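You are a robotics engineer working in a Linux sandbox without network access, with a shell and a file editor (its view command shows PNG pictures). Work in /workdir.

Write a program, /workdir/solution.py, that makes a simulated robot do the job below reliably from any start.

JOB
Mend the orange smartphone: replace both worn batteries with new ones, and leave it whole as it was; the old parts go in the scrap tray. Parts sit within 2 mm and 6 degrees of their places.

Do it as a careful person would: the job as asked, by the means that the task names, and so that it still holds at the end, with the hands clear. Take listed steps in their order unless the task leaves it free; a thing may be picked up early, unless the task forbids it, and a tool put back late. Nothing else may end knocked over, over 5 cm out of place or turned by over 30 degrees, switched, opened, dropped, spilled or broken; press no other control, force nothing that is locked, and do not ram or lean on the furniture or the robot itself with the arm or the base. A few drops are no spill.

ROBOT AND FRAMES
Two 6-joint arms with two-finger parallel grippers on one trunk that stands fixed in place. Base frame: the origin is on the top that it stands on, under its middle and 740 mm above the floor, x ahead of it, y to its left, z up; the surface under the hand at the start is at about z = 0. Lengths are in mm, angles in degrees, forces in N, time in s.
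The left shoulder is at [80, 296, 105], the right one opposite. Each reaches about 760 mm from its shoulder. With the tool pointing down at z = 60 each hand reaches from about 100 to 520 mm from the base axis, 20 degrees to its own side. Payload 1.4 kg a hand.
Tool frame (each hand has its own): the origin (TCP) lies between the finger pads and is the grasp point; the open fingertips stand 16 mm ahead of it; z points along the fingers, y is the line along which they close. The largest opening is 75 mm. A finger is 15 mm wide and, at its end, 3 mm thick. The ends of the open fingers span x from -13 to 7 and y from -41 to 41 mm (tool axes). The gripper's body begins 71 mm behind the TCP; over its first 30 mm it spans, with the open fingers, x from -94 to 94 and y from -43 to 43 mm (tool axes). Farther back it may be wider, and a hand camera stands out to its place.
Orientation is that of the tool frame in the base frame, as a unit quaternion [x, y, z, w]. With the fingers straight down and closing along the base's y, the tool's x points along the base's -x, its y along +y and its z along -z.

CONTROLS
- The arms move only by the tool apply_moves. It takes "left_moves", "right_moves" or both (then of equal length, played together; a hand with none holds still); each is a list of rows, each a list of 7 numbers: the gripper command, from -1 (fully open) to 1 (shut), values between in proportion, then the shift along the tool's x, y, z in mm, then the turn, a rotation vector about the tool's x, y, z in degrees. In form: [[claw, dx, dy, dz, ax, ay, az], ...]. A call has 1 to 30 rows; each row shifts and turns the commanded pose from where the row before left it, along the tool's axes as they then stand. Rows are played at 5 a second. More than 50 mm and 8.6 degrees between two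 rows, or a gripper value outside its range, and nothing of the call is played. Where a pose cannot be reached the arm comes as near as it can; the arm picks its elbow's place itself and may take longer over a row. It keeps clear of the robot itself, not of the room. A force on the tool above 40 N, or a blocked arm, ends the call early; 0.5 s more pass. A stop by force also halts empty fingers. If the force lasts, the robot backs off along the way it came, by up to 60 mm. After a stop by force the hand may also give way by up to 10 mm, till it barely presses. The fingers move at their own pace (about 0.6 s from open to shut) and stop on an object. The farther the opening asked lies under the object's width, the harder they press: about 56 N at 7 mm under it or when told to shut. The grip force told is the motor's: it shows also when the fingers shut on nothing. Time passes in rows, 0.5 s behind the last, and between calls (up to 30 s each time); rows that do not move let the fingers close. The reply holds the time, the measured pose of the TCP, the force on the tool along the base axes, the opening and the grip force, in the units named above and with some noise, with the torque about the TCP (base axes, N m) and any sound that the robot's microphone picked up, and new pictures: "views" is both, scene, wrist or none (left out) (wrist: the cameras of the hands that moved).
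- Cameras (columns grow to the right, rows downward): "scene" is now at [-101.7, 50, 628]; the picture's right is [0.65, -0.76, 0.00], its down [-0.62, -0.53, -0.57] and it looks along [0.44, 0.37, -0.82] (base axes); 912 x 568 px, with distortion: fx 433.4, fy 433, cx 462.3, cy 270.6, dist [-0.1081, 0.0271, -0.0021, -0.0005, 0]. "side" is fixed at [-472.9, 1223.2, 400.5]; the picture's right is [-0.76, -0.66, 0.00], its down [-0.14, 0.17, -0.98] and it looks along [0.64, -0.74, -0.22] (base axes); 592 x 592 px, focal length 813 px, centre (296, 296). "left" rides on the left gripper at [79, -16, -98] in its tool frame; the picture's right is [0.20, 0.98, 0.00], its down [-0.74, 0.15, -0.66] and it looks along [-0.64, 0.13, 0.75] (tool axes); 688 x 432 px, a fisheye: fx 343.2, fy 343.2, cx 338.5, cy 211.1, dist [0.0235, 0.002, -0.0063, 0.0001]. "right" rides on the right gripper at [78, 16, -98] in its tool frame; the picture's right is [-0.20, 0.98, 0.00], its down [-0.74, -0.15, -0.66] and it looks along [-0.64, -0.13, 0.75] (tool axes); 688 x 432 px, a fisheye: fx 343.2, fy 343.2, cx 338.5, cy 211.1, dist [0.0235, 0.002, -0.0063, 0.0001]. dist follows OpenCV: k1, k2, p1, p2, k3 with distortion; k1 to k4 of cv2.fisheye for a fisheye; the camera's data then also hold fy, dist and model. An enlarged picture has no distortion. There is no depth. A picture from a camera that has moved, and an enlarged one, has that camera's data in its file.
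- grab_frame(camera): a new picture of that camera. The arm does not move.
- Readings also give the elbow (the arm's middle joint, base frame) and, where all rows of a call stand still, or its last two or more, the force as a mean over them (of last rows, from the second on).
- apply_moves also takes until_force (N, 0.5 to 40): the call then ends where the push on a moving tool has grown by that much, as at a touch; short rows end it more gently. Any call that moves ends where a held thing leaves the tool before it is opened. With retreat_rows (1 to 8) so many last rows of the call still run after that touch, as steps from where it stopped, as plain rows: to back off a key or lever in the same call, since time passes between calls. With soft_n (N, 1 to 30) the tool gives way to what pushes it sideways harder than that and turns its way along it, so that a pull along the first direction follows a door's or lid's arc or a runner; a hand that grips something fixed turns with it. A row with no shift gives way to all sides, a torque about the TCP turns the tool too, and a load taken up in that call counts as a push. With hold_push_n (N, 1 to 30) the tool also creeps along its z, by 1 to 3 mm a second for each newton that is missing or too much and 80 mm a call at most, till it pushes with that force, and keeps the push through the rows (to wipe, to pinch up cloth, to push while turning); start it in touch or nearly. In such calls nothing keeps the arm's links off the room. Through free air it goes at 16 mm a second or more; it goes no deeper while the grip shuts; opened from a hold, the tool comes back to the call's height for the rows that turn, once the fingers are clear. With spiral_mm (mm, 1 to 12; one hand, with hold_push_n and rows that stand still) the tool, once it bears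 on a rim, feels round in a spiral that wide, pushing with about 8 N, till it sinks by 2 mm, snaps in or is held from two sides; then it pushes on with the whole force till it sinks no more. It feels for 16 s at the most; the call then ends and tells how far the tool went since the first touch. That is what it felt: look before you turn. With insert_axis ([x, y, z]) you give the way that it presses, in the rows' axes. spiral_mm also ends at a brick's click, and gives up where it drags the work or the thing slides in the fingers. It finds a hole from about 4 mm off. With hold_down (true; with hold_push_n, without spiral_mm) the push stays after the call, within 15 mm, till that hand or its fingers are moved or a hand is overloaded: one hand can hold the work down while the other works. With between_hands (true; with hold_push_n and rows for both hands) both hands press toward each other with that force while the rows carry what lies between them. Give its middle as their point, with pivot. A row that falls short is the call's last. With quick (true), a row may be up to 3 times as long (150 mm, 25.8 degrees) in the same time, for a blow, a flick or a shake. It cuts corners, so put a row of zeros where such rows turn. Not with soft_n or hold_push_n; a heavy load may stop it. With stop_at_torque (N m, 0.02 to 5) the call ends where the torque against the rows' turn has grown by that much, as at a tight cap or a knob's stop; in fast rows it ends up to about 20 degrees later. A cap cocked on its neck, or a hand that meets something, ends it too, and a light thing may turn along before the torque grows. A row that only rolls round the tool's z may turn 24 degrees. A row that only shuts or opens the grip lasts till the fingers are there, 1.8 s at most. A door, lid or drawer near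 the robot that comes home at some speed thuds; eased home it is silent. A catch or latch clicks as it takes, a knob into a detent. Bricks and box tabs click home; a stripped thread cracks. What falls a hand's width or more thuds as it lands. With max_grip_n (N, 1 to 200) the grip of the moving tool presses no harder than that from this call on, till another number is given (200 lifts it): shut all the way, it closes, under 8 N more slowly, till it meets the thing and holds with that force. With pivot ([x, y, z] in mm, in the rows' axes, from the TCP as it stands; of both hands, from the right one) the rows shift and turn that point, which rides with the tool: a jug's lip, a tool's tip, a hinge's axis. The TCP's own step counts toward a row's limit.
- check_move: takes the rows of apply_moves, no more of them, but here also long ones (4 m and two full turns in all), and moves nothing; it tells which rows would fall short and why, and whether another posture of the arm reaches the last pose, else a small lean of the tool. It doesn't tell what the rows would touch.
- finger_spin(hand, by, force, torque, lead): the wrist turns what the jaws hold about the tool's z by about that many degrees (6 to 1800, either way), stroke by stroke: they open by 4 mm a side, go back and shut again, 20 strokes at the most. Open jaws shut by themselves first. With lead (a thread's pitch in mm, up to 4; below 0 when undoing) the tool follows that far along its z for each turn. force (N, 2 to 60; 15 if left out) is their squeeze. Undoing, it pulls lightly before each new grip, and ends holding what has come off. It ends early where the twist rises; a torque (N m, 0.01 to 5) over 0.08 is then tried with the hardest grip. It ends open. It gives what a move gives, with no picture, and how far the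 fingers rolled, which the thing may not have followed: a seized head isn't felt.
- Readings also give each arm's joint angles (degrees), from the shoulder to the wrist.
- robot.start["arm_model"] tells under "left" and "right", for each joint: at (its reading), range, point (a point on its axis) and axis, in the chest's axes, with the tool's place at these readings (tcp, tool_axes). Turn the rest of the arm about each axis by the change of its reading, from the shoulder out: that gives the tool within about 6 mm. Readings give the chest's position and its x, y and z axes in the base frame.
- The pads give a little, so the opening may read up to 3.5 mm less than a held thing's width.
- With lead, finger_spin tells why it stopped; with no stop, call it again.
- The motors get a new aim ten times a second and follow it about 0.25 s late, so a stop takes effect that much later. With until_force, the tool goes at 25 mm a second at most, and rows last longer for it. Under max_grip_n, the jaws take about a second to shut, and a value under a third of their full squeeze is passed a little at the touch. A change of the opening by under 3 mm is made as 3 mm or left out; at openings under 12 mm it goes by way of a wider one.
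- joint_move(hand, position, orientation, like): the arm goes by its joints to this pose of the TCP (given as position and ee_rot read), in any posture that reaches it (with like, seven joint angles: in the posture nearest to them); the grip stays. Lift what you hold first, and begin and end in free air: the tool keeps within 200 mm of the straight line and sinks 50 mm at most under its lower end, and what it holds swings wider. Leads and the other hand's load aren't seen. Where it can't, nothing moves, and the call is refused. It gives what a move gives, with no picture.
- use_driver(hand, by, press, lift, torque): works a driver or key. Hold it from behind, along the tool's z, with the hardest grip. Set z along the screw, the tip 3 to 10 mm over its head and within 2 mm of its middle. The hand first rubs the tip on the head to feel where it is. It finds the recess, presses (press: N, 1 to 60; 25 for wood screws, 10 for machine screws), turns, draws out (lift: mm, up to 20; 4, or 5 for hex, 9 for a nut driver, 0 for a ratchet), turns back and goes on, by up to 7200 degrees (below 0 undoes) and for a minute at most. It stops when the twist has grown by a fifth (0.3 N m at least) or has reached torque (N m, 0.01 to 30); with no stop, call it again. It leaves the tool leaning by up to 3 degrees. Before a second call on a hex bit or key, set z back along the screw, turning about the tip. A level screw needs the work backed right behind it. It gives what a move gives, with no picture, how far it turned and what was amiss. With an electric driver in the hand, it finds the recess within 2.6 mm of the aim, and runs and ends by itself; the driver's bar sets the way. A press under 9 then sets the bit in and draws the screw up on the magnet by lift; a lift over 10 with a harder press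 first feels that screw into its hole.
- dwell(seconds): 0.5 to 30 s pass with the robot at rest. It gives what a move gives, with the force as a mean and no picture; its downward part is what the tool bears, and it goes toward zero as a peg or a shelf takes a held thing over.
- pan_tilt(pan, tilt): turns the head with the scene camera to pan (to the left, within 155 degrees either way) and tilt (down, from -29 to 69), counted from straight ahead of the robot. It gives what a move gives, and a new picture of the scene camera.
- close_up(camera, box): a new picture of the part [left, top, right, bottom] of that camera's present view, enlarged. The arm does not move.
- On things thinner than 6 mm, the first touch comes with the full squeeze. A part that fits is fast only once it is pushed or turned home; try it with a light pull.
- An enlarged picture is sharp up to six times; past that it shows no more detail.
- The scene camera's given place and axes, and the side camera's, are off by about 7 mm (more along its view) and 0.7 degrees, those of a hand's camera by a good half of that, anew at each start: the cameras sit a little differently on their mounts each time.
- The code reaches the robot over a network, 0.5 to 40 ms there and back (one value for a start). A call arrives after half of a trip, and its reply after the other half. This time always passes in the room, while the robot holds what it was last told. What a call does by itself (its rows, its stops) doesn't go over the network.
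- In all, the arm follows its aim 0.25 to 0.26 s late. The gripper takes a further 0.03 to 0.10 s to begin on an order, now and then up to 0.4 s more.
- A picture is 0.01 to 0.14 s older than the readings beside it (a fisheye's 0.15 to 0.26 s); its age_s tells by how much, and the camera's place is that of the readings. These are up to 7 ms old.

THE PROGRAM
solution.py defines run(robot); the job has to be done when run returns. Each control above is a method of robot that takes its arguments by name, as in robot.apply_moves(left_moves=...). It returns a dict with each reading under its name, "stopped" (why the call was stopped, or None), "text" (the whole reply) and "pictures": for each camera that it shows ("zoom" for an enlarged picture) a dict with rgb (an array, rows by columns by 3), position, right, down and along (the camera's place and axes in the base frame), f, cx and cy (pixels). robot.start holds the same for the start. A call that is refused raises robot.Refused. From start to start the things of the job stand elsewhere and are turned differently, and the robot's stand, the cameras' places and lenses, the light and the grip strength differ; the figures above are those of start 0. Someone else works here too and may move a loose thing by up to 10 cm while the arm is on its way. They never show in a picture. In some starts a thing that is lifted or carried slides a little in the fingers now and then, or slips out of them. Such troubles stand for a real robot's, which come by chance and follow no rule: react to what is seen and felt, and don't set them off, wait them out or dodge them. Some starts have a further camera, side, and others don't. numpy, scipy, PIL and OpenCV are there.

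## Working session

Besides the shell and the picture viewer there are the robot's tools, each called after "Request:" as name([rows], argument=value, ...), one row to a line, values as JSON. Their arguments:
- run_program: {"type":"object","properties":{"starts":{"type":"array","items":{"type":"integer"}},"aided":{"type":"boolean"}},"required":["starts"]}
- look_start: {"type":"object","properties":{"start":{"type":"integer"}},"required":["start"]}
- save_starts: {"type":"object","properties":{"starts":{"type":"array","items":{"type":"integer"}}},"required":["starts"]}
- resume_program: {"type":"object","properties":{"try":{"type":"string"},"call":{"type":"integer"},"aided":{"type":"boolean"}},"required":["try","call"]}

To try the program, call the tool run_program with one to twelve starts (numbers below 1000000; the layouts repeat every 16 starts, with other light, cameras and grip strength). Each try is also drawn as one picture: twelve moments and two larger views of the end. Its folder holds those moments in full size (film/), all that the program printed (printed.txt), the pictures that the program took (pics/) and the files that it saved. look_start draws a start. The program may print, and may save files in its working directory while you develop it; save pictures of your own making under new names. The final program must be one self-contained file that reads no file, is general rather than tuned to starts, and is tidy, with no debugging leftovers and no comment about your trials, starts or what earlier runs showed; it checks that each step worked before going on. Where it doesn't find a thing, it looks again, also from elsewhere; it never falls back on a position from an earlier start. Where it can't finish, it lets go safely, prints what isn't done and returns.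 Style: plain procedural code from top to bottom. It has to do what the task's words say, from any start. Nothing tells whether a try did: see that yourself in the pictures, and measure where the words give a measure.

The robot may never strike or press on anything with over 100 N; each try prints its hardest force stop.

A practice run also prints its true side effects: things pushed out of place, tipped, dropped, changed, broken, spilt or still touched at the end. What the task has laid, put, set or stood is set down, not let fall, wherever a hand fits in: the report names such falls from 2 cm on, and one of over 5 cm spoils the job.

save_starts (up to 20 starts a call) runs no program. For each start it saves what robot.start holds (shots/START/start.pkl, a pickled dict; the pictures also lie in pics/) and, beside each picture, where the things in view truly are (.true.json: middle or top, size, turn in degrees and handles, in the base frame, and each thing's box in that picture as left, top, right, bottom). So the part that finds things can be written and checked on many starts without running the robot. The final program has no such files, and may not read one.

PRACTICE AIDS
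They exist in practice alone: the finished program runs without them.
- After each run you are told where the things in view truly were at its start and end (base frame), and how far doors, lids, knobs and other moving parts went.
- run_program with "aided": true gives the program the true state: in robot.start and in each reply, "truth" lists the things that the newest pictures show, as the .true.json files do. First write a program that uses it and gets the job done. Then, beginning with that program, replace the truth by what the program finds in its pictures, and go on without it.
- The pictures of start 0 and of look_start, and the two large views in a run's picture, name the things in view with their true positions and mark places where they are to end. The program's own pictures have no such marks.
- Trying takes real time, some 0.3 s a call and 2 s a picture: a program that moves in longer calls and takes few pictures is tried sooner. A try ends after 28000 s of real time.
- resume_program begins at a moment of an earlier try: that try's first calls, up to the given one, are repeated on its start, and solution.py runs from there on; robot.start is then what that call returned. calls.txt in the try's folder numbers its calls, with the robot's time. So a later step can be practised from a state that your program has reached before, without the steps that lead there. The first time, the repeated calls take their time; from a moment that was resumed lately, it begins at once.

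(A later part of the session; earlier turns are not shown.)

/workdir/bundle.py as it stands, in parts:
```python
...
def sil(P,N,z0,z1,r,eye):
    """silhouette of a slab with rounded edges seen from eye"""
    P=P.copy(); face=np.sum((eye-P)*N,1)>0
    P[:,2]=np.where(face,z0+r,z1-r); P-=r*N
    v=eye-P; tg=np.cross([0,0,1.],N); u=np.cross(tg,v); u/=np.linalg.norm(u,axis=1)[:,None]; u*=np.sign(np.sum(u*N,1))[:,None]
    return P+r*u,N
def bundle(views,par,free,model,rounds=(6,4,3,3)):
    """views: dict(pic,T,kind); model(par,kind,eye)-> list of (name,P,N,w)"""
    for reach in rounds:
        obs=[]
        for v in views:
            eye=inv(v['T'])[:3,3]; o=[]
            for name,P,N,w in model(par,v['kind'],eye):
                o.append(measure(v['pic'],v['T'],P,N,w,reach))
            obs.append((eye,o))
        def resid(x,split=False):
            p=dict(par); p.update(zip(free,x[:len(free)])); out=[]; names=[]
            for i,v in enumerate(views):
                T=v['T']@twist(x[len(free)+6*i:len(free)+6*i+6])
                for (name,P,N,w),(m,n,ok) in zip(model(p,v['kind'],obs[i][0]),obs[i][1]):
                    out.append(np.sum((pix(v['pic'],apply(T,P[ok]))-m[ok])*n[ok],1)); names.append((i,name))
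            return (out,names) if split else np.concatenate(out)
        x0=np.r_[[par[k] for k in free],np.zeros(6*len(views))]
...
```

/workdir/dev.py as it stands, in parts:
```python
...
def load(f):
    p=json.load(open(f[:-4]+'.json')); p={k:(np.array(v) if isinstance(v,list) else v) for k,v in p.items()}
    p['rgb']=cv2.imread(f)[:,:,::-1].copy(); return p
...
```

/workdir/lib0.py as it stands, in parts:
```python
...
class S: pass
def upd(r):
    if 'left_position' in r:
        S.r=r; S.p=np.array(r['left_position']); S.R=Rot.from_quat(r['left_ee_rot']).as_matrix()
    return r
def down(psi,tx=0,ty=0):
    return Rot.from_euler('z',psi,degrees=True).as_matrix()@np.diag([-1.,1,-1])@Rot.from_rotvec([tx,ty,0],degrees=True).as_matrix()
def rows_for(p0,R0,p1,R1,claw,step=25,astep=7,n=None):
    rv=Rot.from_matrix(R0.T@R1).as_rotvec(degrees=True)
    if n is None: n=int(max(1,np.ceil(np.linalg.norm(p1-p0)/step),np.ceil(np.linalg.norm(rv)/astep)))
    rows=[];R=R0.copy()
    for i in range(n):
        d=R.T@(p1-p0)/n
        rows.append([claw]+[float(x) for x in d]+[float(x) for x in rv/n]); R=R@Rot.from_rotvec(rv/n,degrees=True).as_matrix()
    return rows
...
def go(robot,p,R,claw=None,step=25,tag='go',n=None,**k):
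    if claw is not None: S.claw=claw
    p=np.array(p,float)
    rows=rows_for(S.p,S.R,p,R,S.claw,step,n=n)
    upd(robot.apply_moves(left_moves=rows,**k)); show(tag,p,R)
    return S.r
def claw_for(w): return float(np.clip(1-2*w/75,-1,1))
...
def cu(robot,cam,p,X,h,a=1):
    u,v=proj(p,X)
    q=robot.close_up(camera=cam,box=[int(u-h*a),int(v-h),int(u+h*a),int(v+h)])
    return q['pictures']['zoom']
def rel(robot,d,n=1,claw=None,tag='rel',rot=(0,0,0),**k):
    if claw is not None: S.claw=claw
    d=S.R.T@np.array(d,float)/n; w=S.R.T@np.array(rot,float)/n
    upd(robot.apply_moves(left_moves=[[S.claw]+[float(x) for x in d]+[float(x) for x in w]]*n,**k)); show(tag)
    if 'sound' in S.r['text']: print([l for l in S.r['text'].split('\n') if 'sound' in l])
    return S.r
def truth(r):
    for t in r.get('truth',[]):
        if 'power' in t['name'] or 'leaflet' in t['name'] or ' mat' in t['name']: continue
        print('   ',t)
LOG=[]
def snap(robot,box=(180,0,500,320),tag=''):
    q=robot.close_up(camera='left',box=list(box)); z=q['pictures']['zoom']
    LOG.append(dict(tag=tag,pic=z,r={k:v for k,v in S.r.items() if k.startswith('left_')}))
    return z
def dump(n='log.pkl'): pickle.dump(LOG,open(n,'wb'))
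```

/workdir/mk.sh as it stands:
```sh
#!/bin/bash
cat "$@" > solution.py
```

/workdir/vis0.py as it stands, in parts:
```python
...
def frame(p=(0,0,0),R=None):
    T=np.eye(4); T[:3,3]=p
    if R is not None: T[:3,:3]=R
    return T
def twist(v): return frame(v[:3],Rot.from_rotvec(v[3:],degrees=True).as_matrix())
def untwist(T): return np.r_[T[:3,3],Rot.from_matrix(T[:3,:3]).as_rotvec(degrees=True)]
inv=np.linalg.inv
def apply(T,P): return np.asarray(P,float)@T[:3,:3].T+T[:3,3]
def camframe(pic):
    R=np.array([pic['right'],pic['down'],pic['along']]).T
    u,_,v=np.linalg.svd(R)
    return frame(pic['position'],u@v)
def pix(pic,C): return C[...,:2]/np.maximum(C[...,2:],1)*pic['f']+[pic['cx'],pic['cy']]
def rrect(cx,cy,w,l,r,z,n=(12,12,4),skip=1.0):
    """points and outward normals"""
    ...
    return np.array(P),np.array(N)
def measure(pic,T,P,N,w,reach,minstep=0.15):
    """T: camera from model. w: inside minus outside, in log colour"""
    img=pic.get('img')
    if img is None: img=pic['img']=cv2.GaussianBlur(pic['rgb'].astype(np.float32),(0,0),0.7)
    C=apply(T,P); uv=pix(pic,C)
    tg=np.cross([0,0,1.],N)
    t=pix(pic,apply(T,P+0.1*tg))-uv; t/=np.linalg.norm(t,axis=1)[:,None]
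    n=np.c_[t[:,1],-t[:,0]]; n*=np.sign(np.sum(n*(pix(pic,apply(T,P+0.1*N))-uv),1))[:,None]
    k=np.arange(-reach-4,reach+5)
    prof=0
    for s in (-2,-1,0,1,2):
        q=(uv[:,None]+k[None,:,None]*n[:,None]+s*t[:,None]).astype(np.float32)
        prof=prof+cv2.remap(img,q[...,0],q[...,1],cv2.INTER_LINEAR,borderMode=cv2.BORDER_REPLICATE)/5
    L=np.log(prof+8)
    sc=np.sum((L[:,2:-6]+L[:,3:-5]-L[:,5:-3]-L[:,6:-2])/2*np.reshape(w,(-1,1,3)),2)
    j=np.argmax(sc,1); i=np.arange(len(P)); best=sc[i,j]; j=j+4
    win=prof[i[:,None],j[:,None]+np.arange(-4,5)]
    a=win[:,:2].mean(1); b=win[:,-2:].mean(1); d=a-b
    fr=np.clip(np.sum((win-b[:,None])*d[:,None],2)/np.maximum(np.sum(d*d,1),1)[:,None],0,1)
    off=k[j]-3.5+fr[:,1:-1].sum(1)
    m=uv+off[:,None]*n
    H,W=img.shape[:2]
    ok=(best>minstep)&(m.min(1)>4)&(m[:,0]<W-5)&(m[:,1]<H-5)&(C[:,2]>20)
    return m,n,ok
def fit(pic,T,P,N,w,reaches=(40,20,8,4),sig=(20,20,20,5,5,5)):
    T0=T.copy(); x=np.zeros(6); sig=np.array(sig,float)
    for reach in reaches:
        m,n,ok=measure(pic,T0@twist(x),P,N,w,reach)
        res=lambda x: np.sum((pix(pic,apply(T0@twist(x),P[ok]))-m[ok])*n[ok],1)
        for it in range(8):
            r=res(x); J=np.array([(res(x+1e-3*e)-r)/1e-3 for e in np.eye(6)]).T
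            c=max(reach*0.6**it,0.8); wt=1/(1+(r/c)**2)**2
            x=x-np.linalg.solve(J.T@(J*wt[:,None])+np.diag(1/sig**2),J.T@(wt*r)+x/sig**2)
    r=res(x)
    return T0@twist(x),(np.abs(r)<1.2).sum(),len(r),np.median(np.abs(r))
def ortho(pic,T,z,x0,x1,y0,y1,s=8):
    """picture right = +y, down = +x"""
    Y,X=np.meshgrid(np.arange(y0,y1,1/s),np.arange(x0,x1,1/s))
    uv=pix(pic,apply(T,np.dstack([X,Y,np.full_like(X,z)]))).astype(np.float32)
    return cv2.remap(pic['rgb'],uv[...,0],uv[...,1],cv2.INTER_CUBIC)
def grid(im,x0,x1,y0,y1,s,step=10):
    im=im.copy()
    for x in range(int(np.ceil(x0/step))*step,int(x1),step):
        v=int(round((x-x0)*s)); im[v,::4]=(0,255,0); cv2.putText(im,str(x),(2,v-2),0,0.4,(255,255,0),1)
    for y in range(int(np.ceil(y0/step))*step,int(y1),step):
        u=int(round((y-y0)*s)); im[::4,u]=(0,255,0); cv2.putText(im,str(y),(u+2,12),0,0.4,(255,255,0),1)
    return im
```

View /workdir/tmp/a.png

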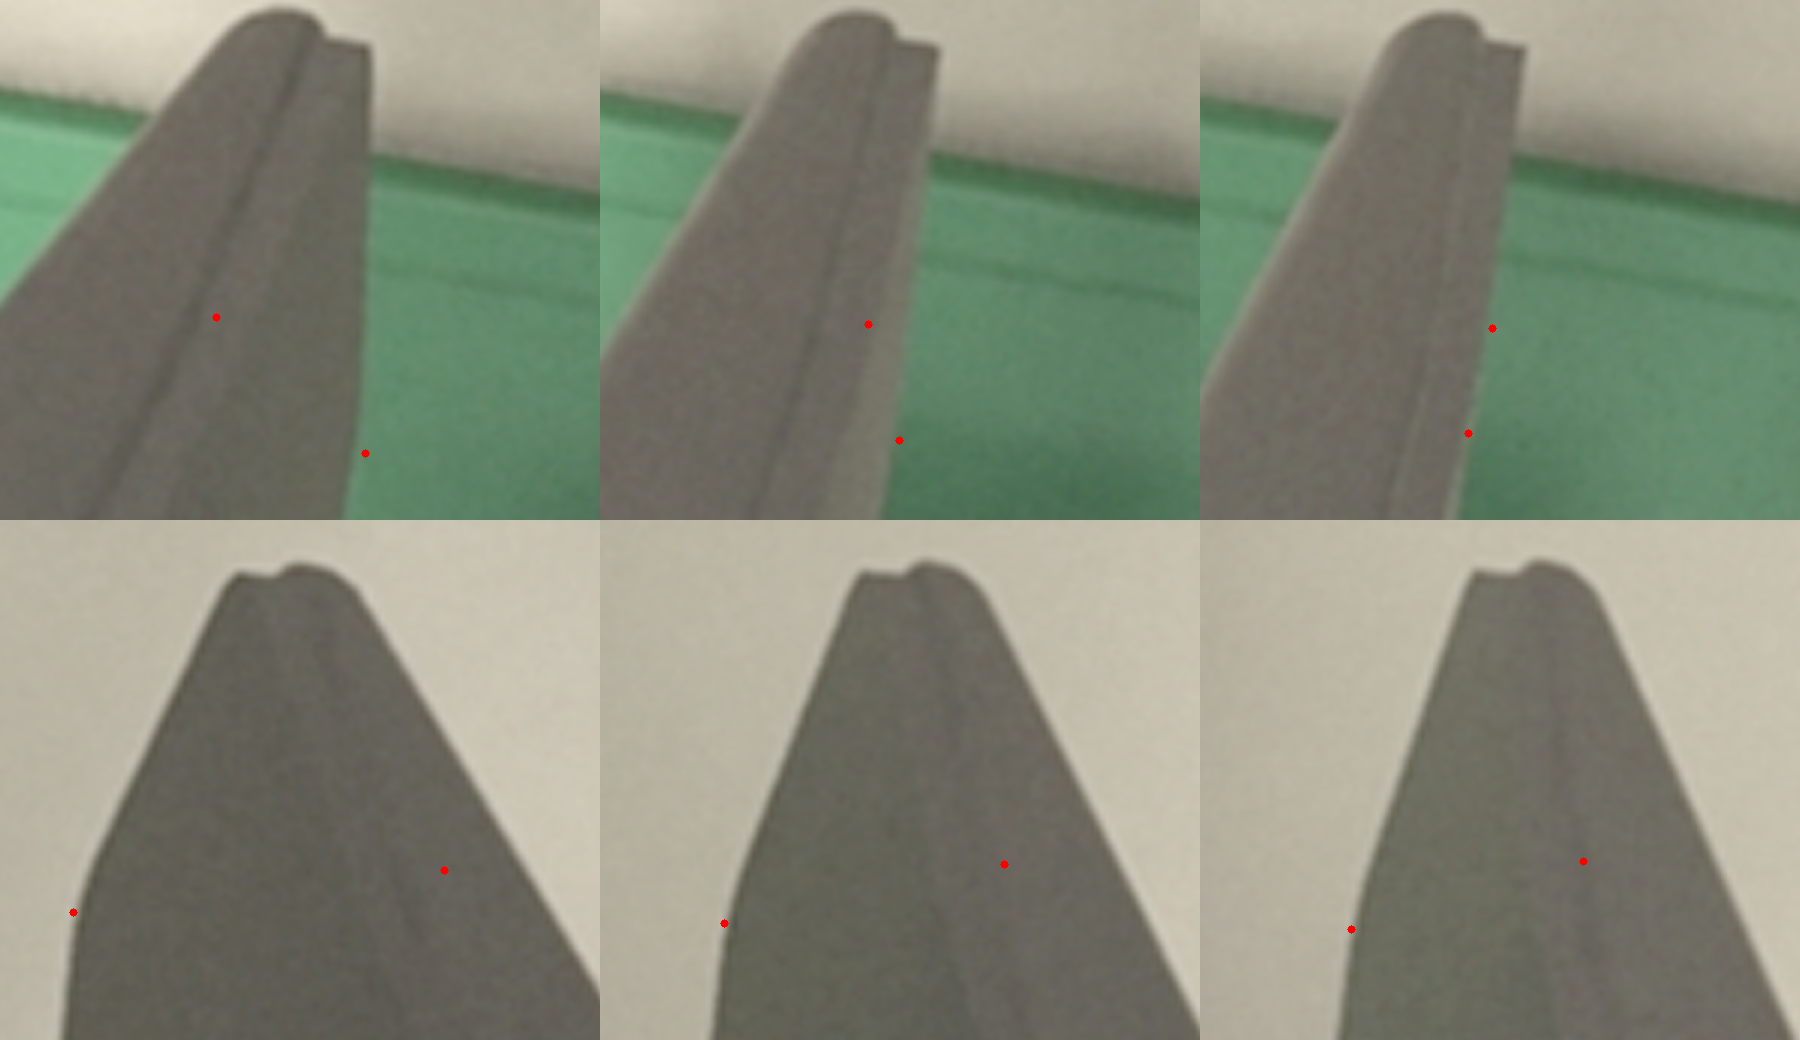

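```bash
cd /workdir; python3 - <<'E'
import re
s=open('vis0.py').read()
s=s.replace("def measure(pic,T,P,N,w,reach,minstep=0.15):","def measure(pic,T,P,N,w,reach,minstep=0.15,tg=None):").replace("    tg=np.cross([0,0,1.],N)\n    t=pix","    if tg is None: tg=np.cross([0,0,1.],N)\n    t=pix")
s=s.replace("def fit(pic,T,P,N,w,reaches=(40,20,8,4),sig=(20,20,20,5,5,5)):","def fit(pic,T,P,N,w,reaches=(40,20,8,4),sig=(20,20,20,5,5,5),tg=None):").replace("P,N,w,reach)\n        res","P,N,w,reach,tg=tg)\n        res")
open('vis0.py','w').write(s)
E
cat > t3.py <<'E'
from bundle import *
import glob,dev,pickle
fs=sorted(glob.glob('runs/004_start3/pics/*zoom.png'))
d=pickle.load(open('shots/3/start.pkl','rb'))
M=inv(frame(d['left_position'],Rot.from_quat(d['left_ee_rot']).as_matrix()))@camframe(d['pictures']['left'])
pics=[(dev.load(fs[3+i]),w) for i,w in enumerate((74.9,60.1,44.9,30.0,14.9))]
def model(x,w):
    a,b,c,e,sl=x; P=[];N=[];T=[]
    for sg in (-1,1):
        for h in np.linspace(2,14,12):
            P.append([7+b*h,sg*(w/2+a+c*h),16-h]); N.append([0,sg,0]); T.append([b,sg*c,-1])
        if sg>0 or w>55:
          for t in np.linspace(2,11,10):
            P.append([7-t,sg*(w/2+e),16-sl*t]); N.append([0,-sg,0]); T.append([-1,0,-sl])
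    return np.array(P),np.array(N,float),np.array(T,float)
x=np.array([2.5,0.,0.25,-1,0, 0,0,0,0,0,0.]); 
prior=np.array([1e-3,1e-3,1e-3,1e-3,1e3,1e-3,1e-3,1e-3,3,.1,.1])
def cam(x): return inv(frame(x[5:8])@M@frame((0,0,0),Rot.from_rotvec(x[8:],degrees=True).as_matrix()))
x[5:8]=[1.5,0,0]
for reach in (30,20,10,5,3):
    obs=[measure(p,cam(x),*model(x[:5],w)[:2],[-.33]*3,reach,tg=model(x[:5],w)[2]) for p,w in pics]
    def res(x): return np.concatenate([np.sum((pix(p,apply(cam(x),model(x[:5],w)[0]))-m)*n,1)[ok] for (p,w),(m,n,ok) in zip(pics,obs)]+[prior*np.r_[x[:4]*0,x[4:]]])
    s=least_squares(res,x,loss='cauchy',f_scale=max(.4,reach/8)); x=s.x; print(x,np.median(np.abs(s.fun)),len(s.fun))
print(np.sqrt(np.diag(np.linalg.pinv(s.jac.T@s.jac)))*.2)
rows=[]
for p,w in [pics[i] for i in (0,2,3)]:
    row=[]
    for sg in (-1,1):
        c=pix(p,apply(cam(x),[3,sg*w/2,12]))
        A=np.array([[5,0,300-5*c[0]],[0,5,260-5*c[1]]])
        im=cv2.warpAffine(p['rgb'],A,(600,520),flags=cv2.INTER_CUBIC)
        im=(255*(im/255.)**0.6).astype(np.uint8)
        for X in model(x[:5],w)[0]:
            q=A@np.r_[pix(p,apply(cam(x),X)),1]; cv2.circle(im,tuple(q.astype(int)),2,(255,0,0),-1)
        for X in ([7,sg*(w/2+x[3]),16],[-8,sg*(w/2+x[3]),16]):
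            q=A@np.r_[pix(p,apply(cam(x),X)),1]; cv2.circle(im,tuple(q.astype(int)),3,(0,0,255),-1)
        row.append(im)
    rows.append(np.vstack(row))
cv2.imwrite('tmp/a.png',np.hstack(rows)[:,:,::-1])
# touch check
for f in ('006','011','014'):
    p=dev.load(f'runs/005_start3/pics/{f}_zoom.png'); T=inv(camframe(p))@frame([319,348,0])@twist([5,5,0.5,-.3,-1.7,1.4])
    for k in range(2):
        P,N=sil(*rrect(0,0,83.86,199.64,0,0,(40,20,0),3),0,9.84,2.64,inv(T)[:3,3]); T,*s=fit(p,T,P,N,[-1,0,1],(20,8,4),(3,3,3,.3,.3,.3))
    tool=inv(T)@cam(x); print(f,s,apply(tool,[[7,15,16],[-8,15,16],[7,-15,16],[0,0,0]]).ravel(), untwist(tool@inv(frame((0,0,0),Rot.from_euler('z',90,degrees=True).as_matrix()@np.diag([-1,1,-1]))))[3:])
E
python3 t3.py
```

```text
[ 2.59 -0.01  0.19  0.09 -0.    3.04 -0.02  0.29 -0.15  0.2  -0.3 ] 0.26524168203265464 192
[ 2.68  0.01  0.17  0.03  0.    2.72 -0.1   0.08  0.08  0.27 -0.19] 0.21925521177264543 191
[ 2.65  0.    0.18  0.04  0.    2.68 -0.09  0.07  0.08  0.26 -0.19] 0.2165614006128708 192
[ 2.66  0.    0.18  0.03  0.    2.74 -0.07  0.14  0.06  0.25 -0.19] 0.20666310390385084 192
[ 2.68  0.    0.18  0.02  0.    2.78 -0.08  0.21  0.04  0.26 -0.17] 0.20215513354538528 191
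[0.04 0.01 0.   0.02 0.   0.17 0.11 0.14 0.07 0.05 0.03]
006 [np.int64(62), 63, np.float64(0.06239703030859741)] [-15.93   2.24  35.59 -15.94  17.24  35.77  14.06   2.25  35.    -0.62   9.05  51.38] [0.71 1.12 0.02]
011 [np.int64(70), 78, np.float64(0.08675401930239471)] [-17.7    3.51  35.19 -17.59  18.51  35.3   12.29   3.29  34.61  -2.34  10.28  50.95] [ 0.42  1.11 -0.43]
014 [np.int64(57), 64, np.float64(0.09940970445674122)] [-14.97   3.78  33.48 -14.88  18.78  33.66  15.03   3.6   33.24   0.2   10.49  49.44] [ 0.7   0.46 -0.33]
```

View /workdir/tmp/a.png

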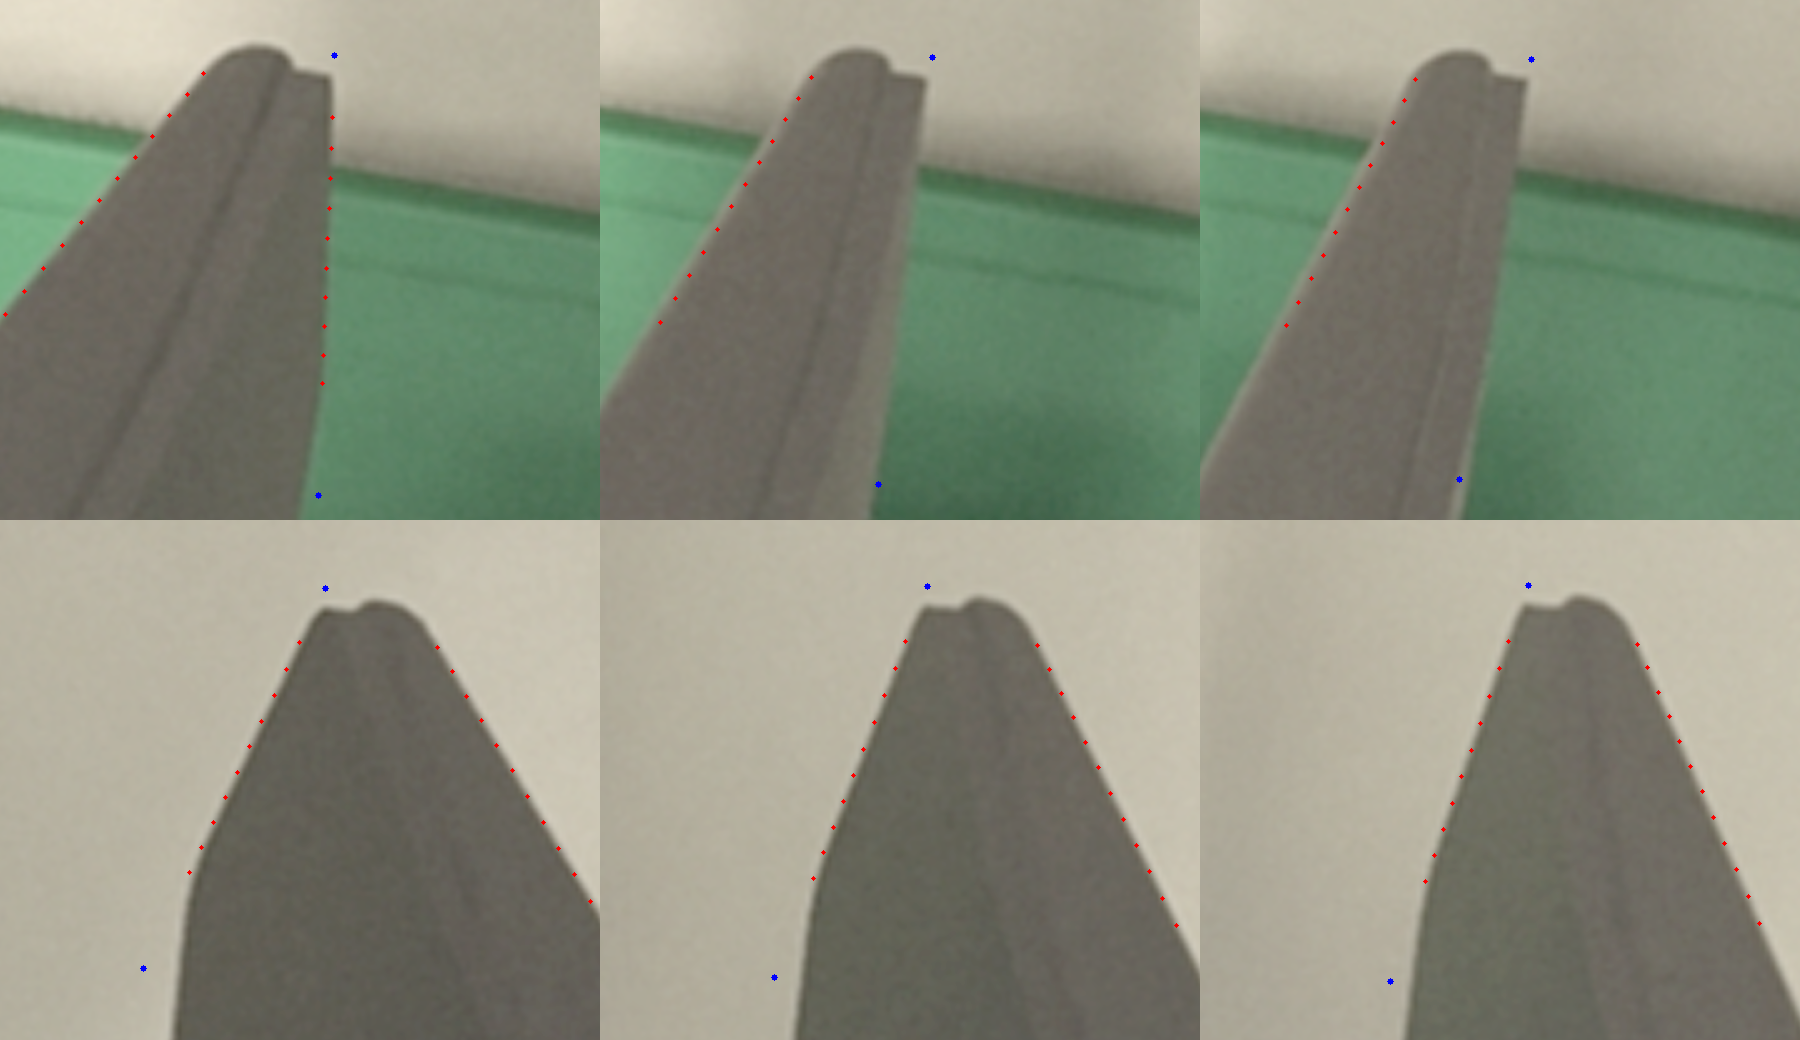

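```bash
cd /workdir; cat > e1.py <<'E'
def run(robot):
    upd(robot.start); S.claw=-1
    rng=np.random.default_rng(1)
    C=[S.p.copy(),S.R.copy()]
    def path(pts,R):
        rows=[]
        for p in pts:
            rr=rows_for(C[0],C[1],np.array(p,float),R,-1,n=1); rows+=rr; C[0]=np.array(p,float); C[1]=R
        upd(robot.apply_moves(left_moves=rows))
    P=np.array([319,348,70.]); R=down(90)
    p0,R0=S.p.copy(),S.R.copy()
    upd(robot.apply_moves(left_moves=rows_for(p0,R0,P,R,-1))); C=[P.copy(),R]
    def line(a,b,n): return [a+(b-a)*(i+1)/n for i in range(n)]
    def dither(amps,dirs,rep):
        o=[]
        for i,a in enumerate(amps):
            o+=[P+a*np.array(dirs[i%len(dirs)])]*rep
        return o+[P]
    strat={'plain':[], 'still':[P]*6,
      'dx':dither([4,3.3,2.6,2,1.4,.8],[(1,0,0),(-1,0,0)],1),
      'dx2':dither([4,3.3,2.6,2,1.4,.8],[(1,0,0),(-1,0,0)],2),
      'circ':[P+a*np.array([np.cos(i*np.pi/2),.5*np.cos(i*np.pi/2),np.sin(i*np.pi/2)]) for i,a in enumerate(np.linspace(4,0,17))],
      'dxyz':dither(np.linspace(4,.5,12),[(1,.5,.5),(-1,-.5,-.5)],1),
      'above':line(P,P+[0,0,12],2)+line(P+[0,0,12],P,6),
      'abovefast':line(P,P+[0,0,12],2)+line(P+[0,0,12],P,1),
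    }
    for name,st in strat.items():
        E=[]
        for k in range(8):
            q=P+rng.uniform(-12,12,3)
            path(line(C[0],q,2),R)
            path(line(q,P,3)+st,R)
            E.append(np.r_[S.p-P,Rot.from_matrix(S.R@R.T).as_rotvec(degrees=True)])
            if name in('plain','above'): snap(robot,(200,0,480,280),tag=name)
        E=np.array(E); print(name,'mean',E.mean(0),'sd',E.std(0))
    dump()
E
./mk.sh lib0.py e1.py
```

```text
(no output)
```

Request:
run_program(starts=[3,18,21], aided=true)

```text
start 3: the program ran to its end; ended at 241 s after 145 calls; force stops 0; side effects: none; picture: runs/007_start3/film.png
truly, at the start (base frame, mm): blue battery middle [281.0, 550.0, 14.0], turned -93.0 degrees; blue battery middle [201.0, 554.0, 14.0], turned -93.0 degrees; phone cover middle [319.0, 348.0, 29.0], turned -90.0 degrees; scrap tray top [349.0, 163.0, 4.0], turned -90.0 degrees; power bank cover middle [404.0, -188.0, 10.0], turned -90.0 degrees; orange phone leaflet middle [559.0, 286.0, 133.0], turned -87.0 degrees; black work mat middle [354.0, -188.0, 2.0], turned -90.0 degrees; scrap tray middle [349.0, 163.0, 11.0], turned -90.0 degrees; power bank case middle [312.0, -188.0, 10.0], turned -90.0 degrees; power bank leaflet middle [583.0, -188.0, 133.0], turned -90.0 degrees; charge display middle [389.0, -8.0, 14.0], turned -90.0 degrees; small parts mat middle [349.0, -8.0, 5.0], turned -90.0 degrees; charger board middle [315.0, -8.0, 14.0], turned -90.0 degrees; green parts mat middle [241.0, 552.0, 5.0], turned -93.0 degrees
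truly, at the end (base frame, mm): blue battery middle [281.0, 550.0, 14.0], turned -93.0 degrees; blue battery middle [201.0, 554.0, 14.0], turned -93.0 degrees; phone cover middle [319.0, 348.0, 29.0], turned -90.0 degrees; scrap tray top [349.0, 163.0, 4.0], turned -90.0 degrees; power bank cover middle [404.0, -188.0, 10.0], turned -90.0 degrees; black work mat middle [354.0, -188.0, 2.0], turned -90.0 degrees; power bank case middle [312.0, -188.0, 10.0], turned -90.0 degrees; scrap tray middle [349.0, 163.0, 11.0], turned -90.0 degrees; power bank leaflet middle [583.0, -188.0, 133.0], turned -90.0 degrees; green parts mat middle [241.0, 552.0, 5.0], turned -93.0 degrees; orange phone leaflet middle [559.0, 286.0, 133.0], turned -87.0 degrees; charge display middle [389.0, -8.0, 14.0], turned -90.0 degrees; small parts mat middle [349.0, -8.0, 5.0], turned -90.0 degrees; charger board middle [315.0, -8.0, 14.0], turned -90.0 degrees
plain mean [-0.1  -0.96 -0.39  0.13 -0.15  0.06] sd [1.13 0.89 0.87 0.06 0.17 0.07]
still mean [ 0.25 -0.95  1.46  0.14 -0.1   0.03] sd [1.11 0.43 0.89 0.05 0.21 0.06]
dx mean [-0.24 -1.26  0.11  0.1   0.04  0.05] sd [0.67 0.53 0.23 0.04 0.11 0.06]
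dx2 mean [-0.3  -0.85 -0.11  0.15 -0.09  0.04] sd [0.46 0.37 0.39 0.05 0.09 0.07]
circ mean [ 0.03 -1.59  0.03  0.16 -0.04  0.01] sd [0.45 0.56 0.38 0.06 0.04 0.03]
dxyz mean [-0.21 -0.44 -0.32  0.19 -0.05  0.04] sd [0.49 0.51 0.57 0.07 0.06 0.06]
above mean [ 0.39 -0.08  0.91  0.16 -0.2   0.02] sd [0.23 0.65 0.53 0.   0.07 0.09]
abovefast mean [ 1.23  1.09  1.51  0.22 -0.36  0.1 ] sd [0.79 0.94 0.7  0.07 0.08 0.08]

start 18: the program ran to its end; ended at 245 s after 145 calls; force stops 0; side effects: none; picture: runs/007_start18/film.png
truly, at the start (base frame, mm): blue battery middle [250.0, 515.0, 14.0], turned -119.0 degrees; blue battery middle [179.0, 553.0, 14.0], turned -119.0 degrees; phone cover middle [319.0, 348.0, 29.0], turned -90.0 degrees; scrap tray top [349.0, 163.0, 4.0], turned -90.0 degrees; power bank cover middle [404.0, -188.0, 10.0], turned -90.0 degrees; black work mat middle [354.0, -188.0, 2.0], turned -90.0 degrees; scrap tray middle [349.0, 163.0, 11.0], turned -90.0 degrees; power bank case middle [312.0, -188.0, 10.0], turned -90.0 degrees; orange phone leaflet middle [570.0, 381.0, 133.0], turned -90.0 degrees; power bank leaflet middle [583.0, -188.0, 133.0], turned -90.0 degrees; charge display middle [389.0, -8.0, 14.0], turned -90.0 degrees; small parts mat middle [349.0, -8.0, 5.0], turned -90.0 degrees; charger board middle [315.0, -8.0, 14.0], turned -90.0 degrees; green parts mat middle [214.0, 534.0, 5.0], turned -119.0 degrees
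truly, at the end (base frame, mm): blue battery middle [250.0, 515.0, 14.0], turned -119.0 degrees; blue battery middle [179.0, 553.0, 14.0], turned -119.0 degrees; phone cover middle [319.0, 348.0, 29.0], turned -90.0 degrees; scrap tray top [349.0, 163.0, 4.0], turned -90.0 degrees; power bank cover middle [404.0, -188.0, 10.0], turned -90.0 degrees; black work mat middle [354.0, -188.0, 2.0], turned -90.0 degrees; power bank case middle [312.0, -188.0, 10.0], turned -90.0 degrees; scrap tray middle [349.0, 163.0, 11.0], turned -90.0 degrees; power bank leaflet middle [583.0, -188.0, 133.0], turned -90.0 degrees; green parts mat middle [214.0, 534.0, 5.0], turned -119.0 degrees; orange phone leaflet middle [570.0, 381.0, 133.0], turned -90.0 degrees; charge display middle [389.0, -8.0, 14.0], turned -90.0 degrees; small parts mat middle [349.0, -8.0, 5.0], turned -90.0 degrees; charger board middle [315.0, -8.0, 14.0], turned -90.0 degrees
plain mean [-0.32 -0.25 -0.41  0.08  0.02 -0.01] sd [1.33 0.92 1.29 0.08 0.18 0.03]
still mean [ 0.24 -0.44  0.65  0.08  0.02 -0.02] sd [1.39 0.78 0.76 0.07 0.18 0.07]
dx mean [ 0.21 -0.85 -0.14  0.03  0.13 -0.04] sd [0.49 0.45 0.3  0.06 0.11 0.07]
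dx2 mean [-0.31 -1.11 -0.66  0.07  0.11 -0.07] sd [0.73 0.51 0.39 0.08 0.11 0.06]
circ mean [ 0.22 -0.71 -0.21  0.05  0.09  0.01] sd [0.38 0.29 0.29 0.04 0.08 0.09]
dxyz mean [ 0.51 -0.06 -0.35  0.07  0.09  0.02] sd [0.28 0.3  0.51 0.03 0.03 0.11]
above mean [ 1.54  0.53  1.    0.14 -0.14 -0.01] sd [0.27 0.51 0.57 0.07 0.07 0.08]
abovefast mean [ 1.4   1.    1.06  0.17 -0.21  0.02] sd [0.63 0.8  0.75 0.06 0.09 0.05]

start 21: the program ran to its end; ended at 243 s after 145 calls; force stops 0; side effects: none; picture: runs/007_start21/film.png
truly, at the start (base frame, mm): blue battery middle [305.0, 540.0, 14.0], turned -114.0 degrees; blue battery middle [232.0, 573.0, 14.0], turned -114.0 degrees; phone cover middle [319.0, 348.0, 29.0], turned -90.0 degrees; scrap tray top [349.0, 163.0, 4.0], turned -90.0 degrees; orange phone leaflet middle [553.0, 287.0, 133.0], turned -91.0 degrees; power bank cover middle [404.0, -188.0, 10.0], turned -90.0 degrees; black work mat middle [354.0, -188.0, 2.0], turned -90.0 degrees; scrap tray middle [349.0, 163.0, 11.0], turned -90.0 degrees; power bank case middle [312.0, -188.0, 10.0], turned -90.0 degrees; power bank leaflet middle [583.0, -188.0, 133.0], turned -90.0 degrees; charge display middle [389.0, -8.0, 14.0], turned -90.0 degrees; green parts mat middle [268.0, 556.0, 5.0], turned -114.0 degrees; small parts mat middle [349.0, -8.0, 5.0], turned -90.0 degrees; charger board middle [315.0, -8.0, 14.0], turned -90.0 degrees
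truly, at the end (base frame, mm): blue battery middle [305.0, 540.0, 14.0], turned -114.0 degrees; blue battery middle [232.0, 573.0, 14.0], turned -114.0 degrees; phone cover middle [319.0, 348.0, 29.0], turned -90.0 degrees; scrap tray top [349.0, 163.0, 4.0], turned -90.0 degrees; power bank cover middle [404.0, -188.0, 10.0], turned -90.0 degrees; black work mat middle [354.0, -188.0, 2.0], turned -90.0 degrees; power bank case middle [312.0, -188.0, 10.0], turned -90.0 degrees; scrap tray middle [349.0, 163.0, 11.0], turned -90.0 degrees; power bank leaflet middle [583.0, -188.0, 133.0], turned -90.0 degrees; green parts mat middle [268.0, 556.0, 5.0], turned -114.0 degrees; orange phone leaflet middle [553.0, 287.0, 133.0], turned -91.0 degrees; charge display middle [389.0, -8.0, 14.0], turned -90.0 degrees; small parts mat middle [349.0, -8.0, 5.0], turned -90.0 degrees; charger board middle [315.0, -8.0, 14.0], turned -90.0 degrees
plain mean [-0.95 -0.31 -0.47  0.01 -0.05 -0.11] sd [1.58 0.75 1.16 0.06 0.23 0.07]
still mean [-0.42 -0.64  0.69  0.02 -0.1  -0.09] sd [0.86 0.36 1.04 0.09 0.24 0.06]
dx mean [-0.73 -1.09 -0.09 -0.01  0.09 -0.13] sd [0.33 0.3  0.26 0.05 0.1  0.04]
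dx2 mean [-1.06 -0.91 -0.41  0.01 -0.05 -0.15] sd [0.45 0.27 0.38 0.05 0.1  0.03]
circ mean [-0.48 -0.94 -0.14 -0.   -0.02 -0.08] sd [0.2  0.26 0.22 0.   0.05 0.04]
dxyz mean [-0.42 -0.31 -0.15  0.    0.04 -0.12] sd [0.29 0.34 0.38 0.   0.07 0.04]
above mean [ 0.89  0.49  1.1   0.13 -0.29 -0.11] sd [0.25 0.53 0.33 0.06 0.06 0.06]
abovefast mean [ 0.96  0.83  1.12  0.11 -0.33 -0.15] sd [0.43 0.55 0.42 0.06 0.08 0.03]
```

```bash
cd /workdir; cat > t4.py <<'E'
from bundle import *
import pickle,dev
out=[]
for s in (3,18,21):
    L=pickle.load(open(f'runs/007_start{s}/log.pkl','rb')); D=[]
    for e in L:
        p=e['pic']; T0=inv(camframe(p))@frame([319,348,0]); T=T0
        for re in ((70,40,20,8),(8,4)):
            P,N=sil(*rrect(0,0,83.86,199.64,0,0,(40,20,0),3),0,9.84,2.64,inv(T)[:3,3]); T,*st=fit(p,T,P,N,[-1,0,1],re)
        e['T']=T; D.append(untwist(frame([0,0,-40])@inv(T0)@T@frame([0,0,40])))
    D=np.array(D); print(s,st,'plain',D[:8].mean(0),D[:8].std(0),'above',D[8:].mean(0),D[8:].std(0))
    out.append(L[0])
pickle.dump(out,open('tmp/C.pkl','wb'))
e=out[0]
cv2.imwrite('tmp/a.png',np.vstack([grid(ortho(e['pic'],e['T'],34,-32,32,-70,70,12),-32,32,-70,70,12),cv2.resize(np.hstack([e['pic']['rgb'] for e in out]),(1680,560))])[:,:,::-1])
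E
python3 t4.py
```

```text
3 [np.int64(77), 81, np.float64(0.07234794717344561)] plain [ 5.76 24.78 -5.25 -9.2   0.22  2.26] [ 7.52 30.43 16.94  6.9   7.66  3.42] above [ 5.47 -3.99  0.83 -1.15 -0.51  2.69] [6.05 2.97 1.43 1.74 2.75 2.74]
18 [np.int64(55), 76, np.float64(0.18784220218046535)] plain [ -0.95  53.68 -20.67 -14.43  -9.85  -3.68] [2.85 6.12 3.4  1.9  4.35 0.41] above [ -0.64  53.03 -20.9  -13.51  -9.35  -3.56] [1.94 5.81 2.97 2.24 3.92 0.41]
21 [np.int64(47), 67, np.float64(0.25113339820968966)] plain [ -3.35  54.17 -19.97 -14.    -9.94  -1.79] [3.22 6.71 3.56 1.29 4.23 0.66] above [ -5.18  63.16 -23.69 -15.9  -13.93  -1.19] [0.51 4.66 2.58 0.99 1.1  0.08]
```

View /workdir/tmp/a.png

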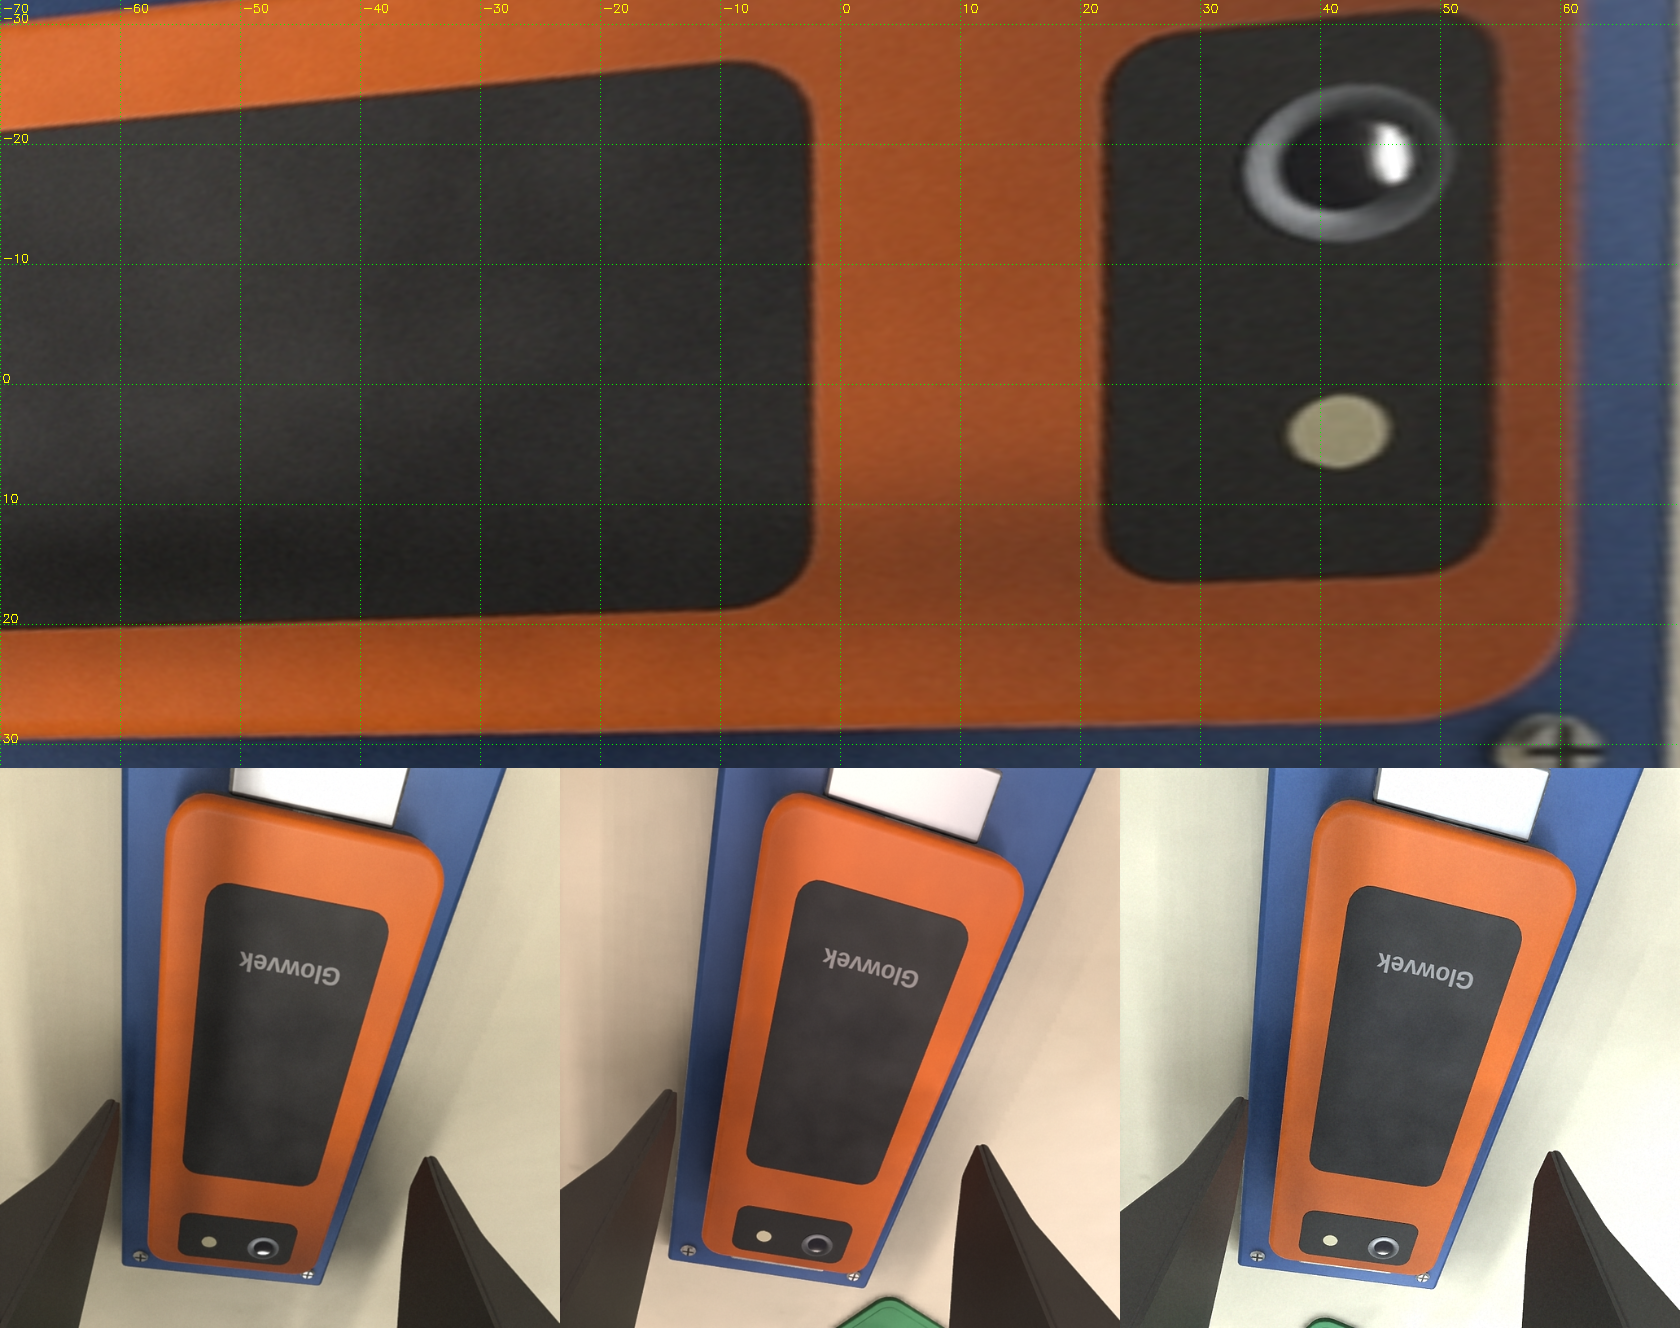

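```bash
cd /workdir; sed -n '/^def sil/,/^def bundle/p' bundle.py | head -n -1 > sil.py; cat > e1.py <<'E'
DOWN=down(90)
def locate(robot,tag='',box=(180,0,500,320)):
    pic=snap(robot,box,tag)
    read=frame(S.p,S.R)
    cam=S.fix@read@S.mount; T=inv(cam)
    P,N=sil(*rrect(0,0,83.86,199.64,0,0,(40,20,0),3),0,9.84,2.64,cam[:3,3])
    T,*st=fit(pic,T,P,N,[-1,0,1],(12,6,4),(3,3,3,.5,.5,.5))
    pic.pop('img')
    new=inv(T)@inv(S.mount); d=untwist(inv(S.fix@read)@new)
    S.fix=new@inv(read); LOG[-1]['tool']=new
    print('  loc',tag,st,'tip',apply(new,[0.75,0,16]),'rot',Rot.from_matrix(new[:3,:3]@DOWN.T).as_rotvec(degrees=True),'d',d)
def goF(robot,tip,R=None,**k):
    R=DOWN if R is None else R
    T=inv(S.fix)@frame(tip,R)@frame([-0.75,0,-16])
    return go(robot,T[:3,3],T[:3,:3],**k)
def tipF(): return apply(S.fix@frame(S.p,S.R),[0.75,0,16])
def run(robot):
    upd(robot.start); S.claw=-1
    go(robot,[319,353,80],down(90)); go(robot,[319,353,70],down(90))
    z=robot.grab_frame(camera='left')['pictures']['left']
    M=inv(frame(S.p,S.R))@camframe(z); S.mount=frame([2.78,-.08,.21])@M@twist([0,0,0,.04,.26,-.17])
    S.fix=inv(frame([319,348,0])@twist([5,5,.5,-.4,-1.8,1.35]))@camframe(z)@inv(S.mount)@inv(frame(S.p,S.R))
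    locate(robot);locate(robot)
    for name,y,w,top,park in (('speaker',-47,48,30.6,(150,330)),('coil',-11,48,30.6,(215,330)),('shield',27,48,30.6,(190,420)),('b1',-26,40,29,(350,150)),('b2',7,40,29,(350,190))):
        print('=====',name)
        goF(robot,[0,y,45],claw=claw_for(w+8)); goF(robot,[0,y,38]); locate(robot,name+'_above')
        goF(robot,[0,y,34],n=4); goF(robot,[0,y,26],n=6); locate(robot,name+'_at')
        for k in range(3):
            if abs(tipF()[2]-25.5)>0.7: rel(robot,[0,0,25.5-tipF()[2]],n=2)
        rel(robot,[0,0,0],claw=1,max_grip_n=20,tag='grip'); locate(robot,name+'_grip')
        for i in range(7): rel(robot,[0,0,2],tag='lift')
        locate(robot,name+'_up')
        rel(robot,[0,0,25],n=3)
        go(robot,[park[0],park[1],70],down(90)); snap(robot,tag=name+'_carry')
        go(robot,[park[0],park[1],36],down(90))
        rel(robot,[0,0,-30],n=20,until_force=3,tag='touch')
        rel(robot,[0,0,0],claw=claw_for(w+10)); rel(robot,[0,0,20],n=3); snap(robot,tag=name+'_parked'); rel(robot,[0,0,30],n=3)
        r=robot.grab_frame(camera='scene'); truth(r)
    for y in (-47,-11,27,70):
        goF(robot,[0,y,50],claw=-1);goF(robot,[0,y,50]); locate(robot,'empty'); snap(robot,(260,0,420,160),'empty_z')
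    go(robot,[230,480,100],down(90))
    r=robot.grab_frame(camera='scene'); cu(robot,'scene',r['pictures']['scene'],[319,348,25],38,1.5)
    dump()
E
./mk.sh lib0.py vis0.py sil.py e1.py
```

```text
(no output)
```

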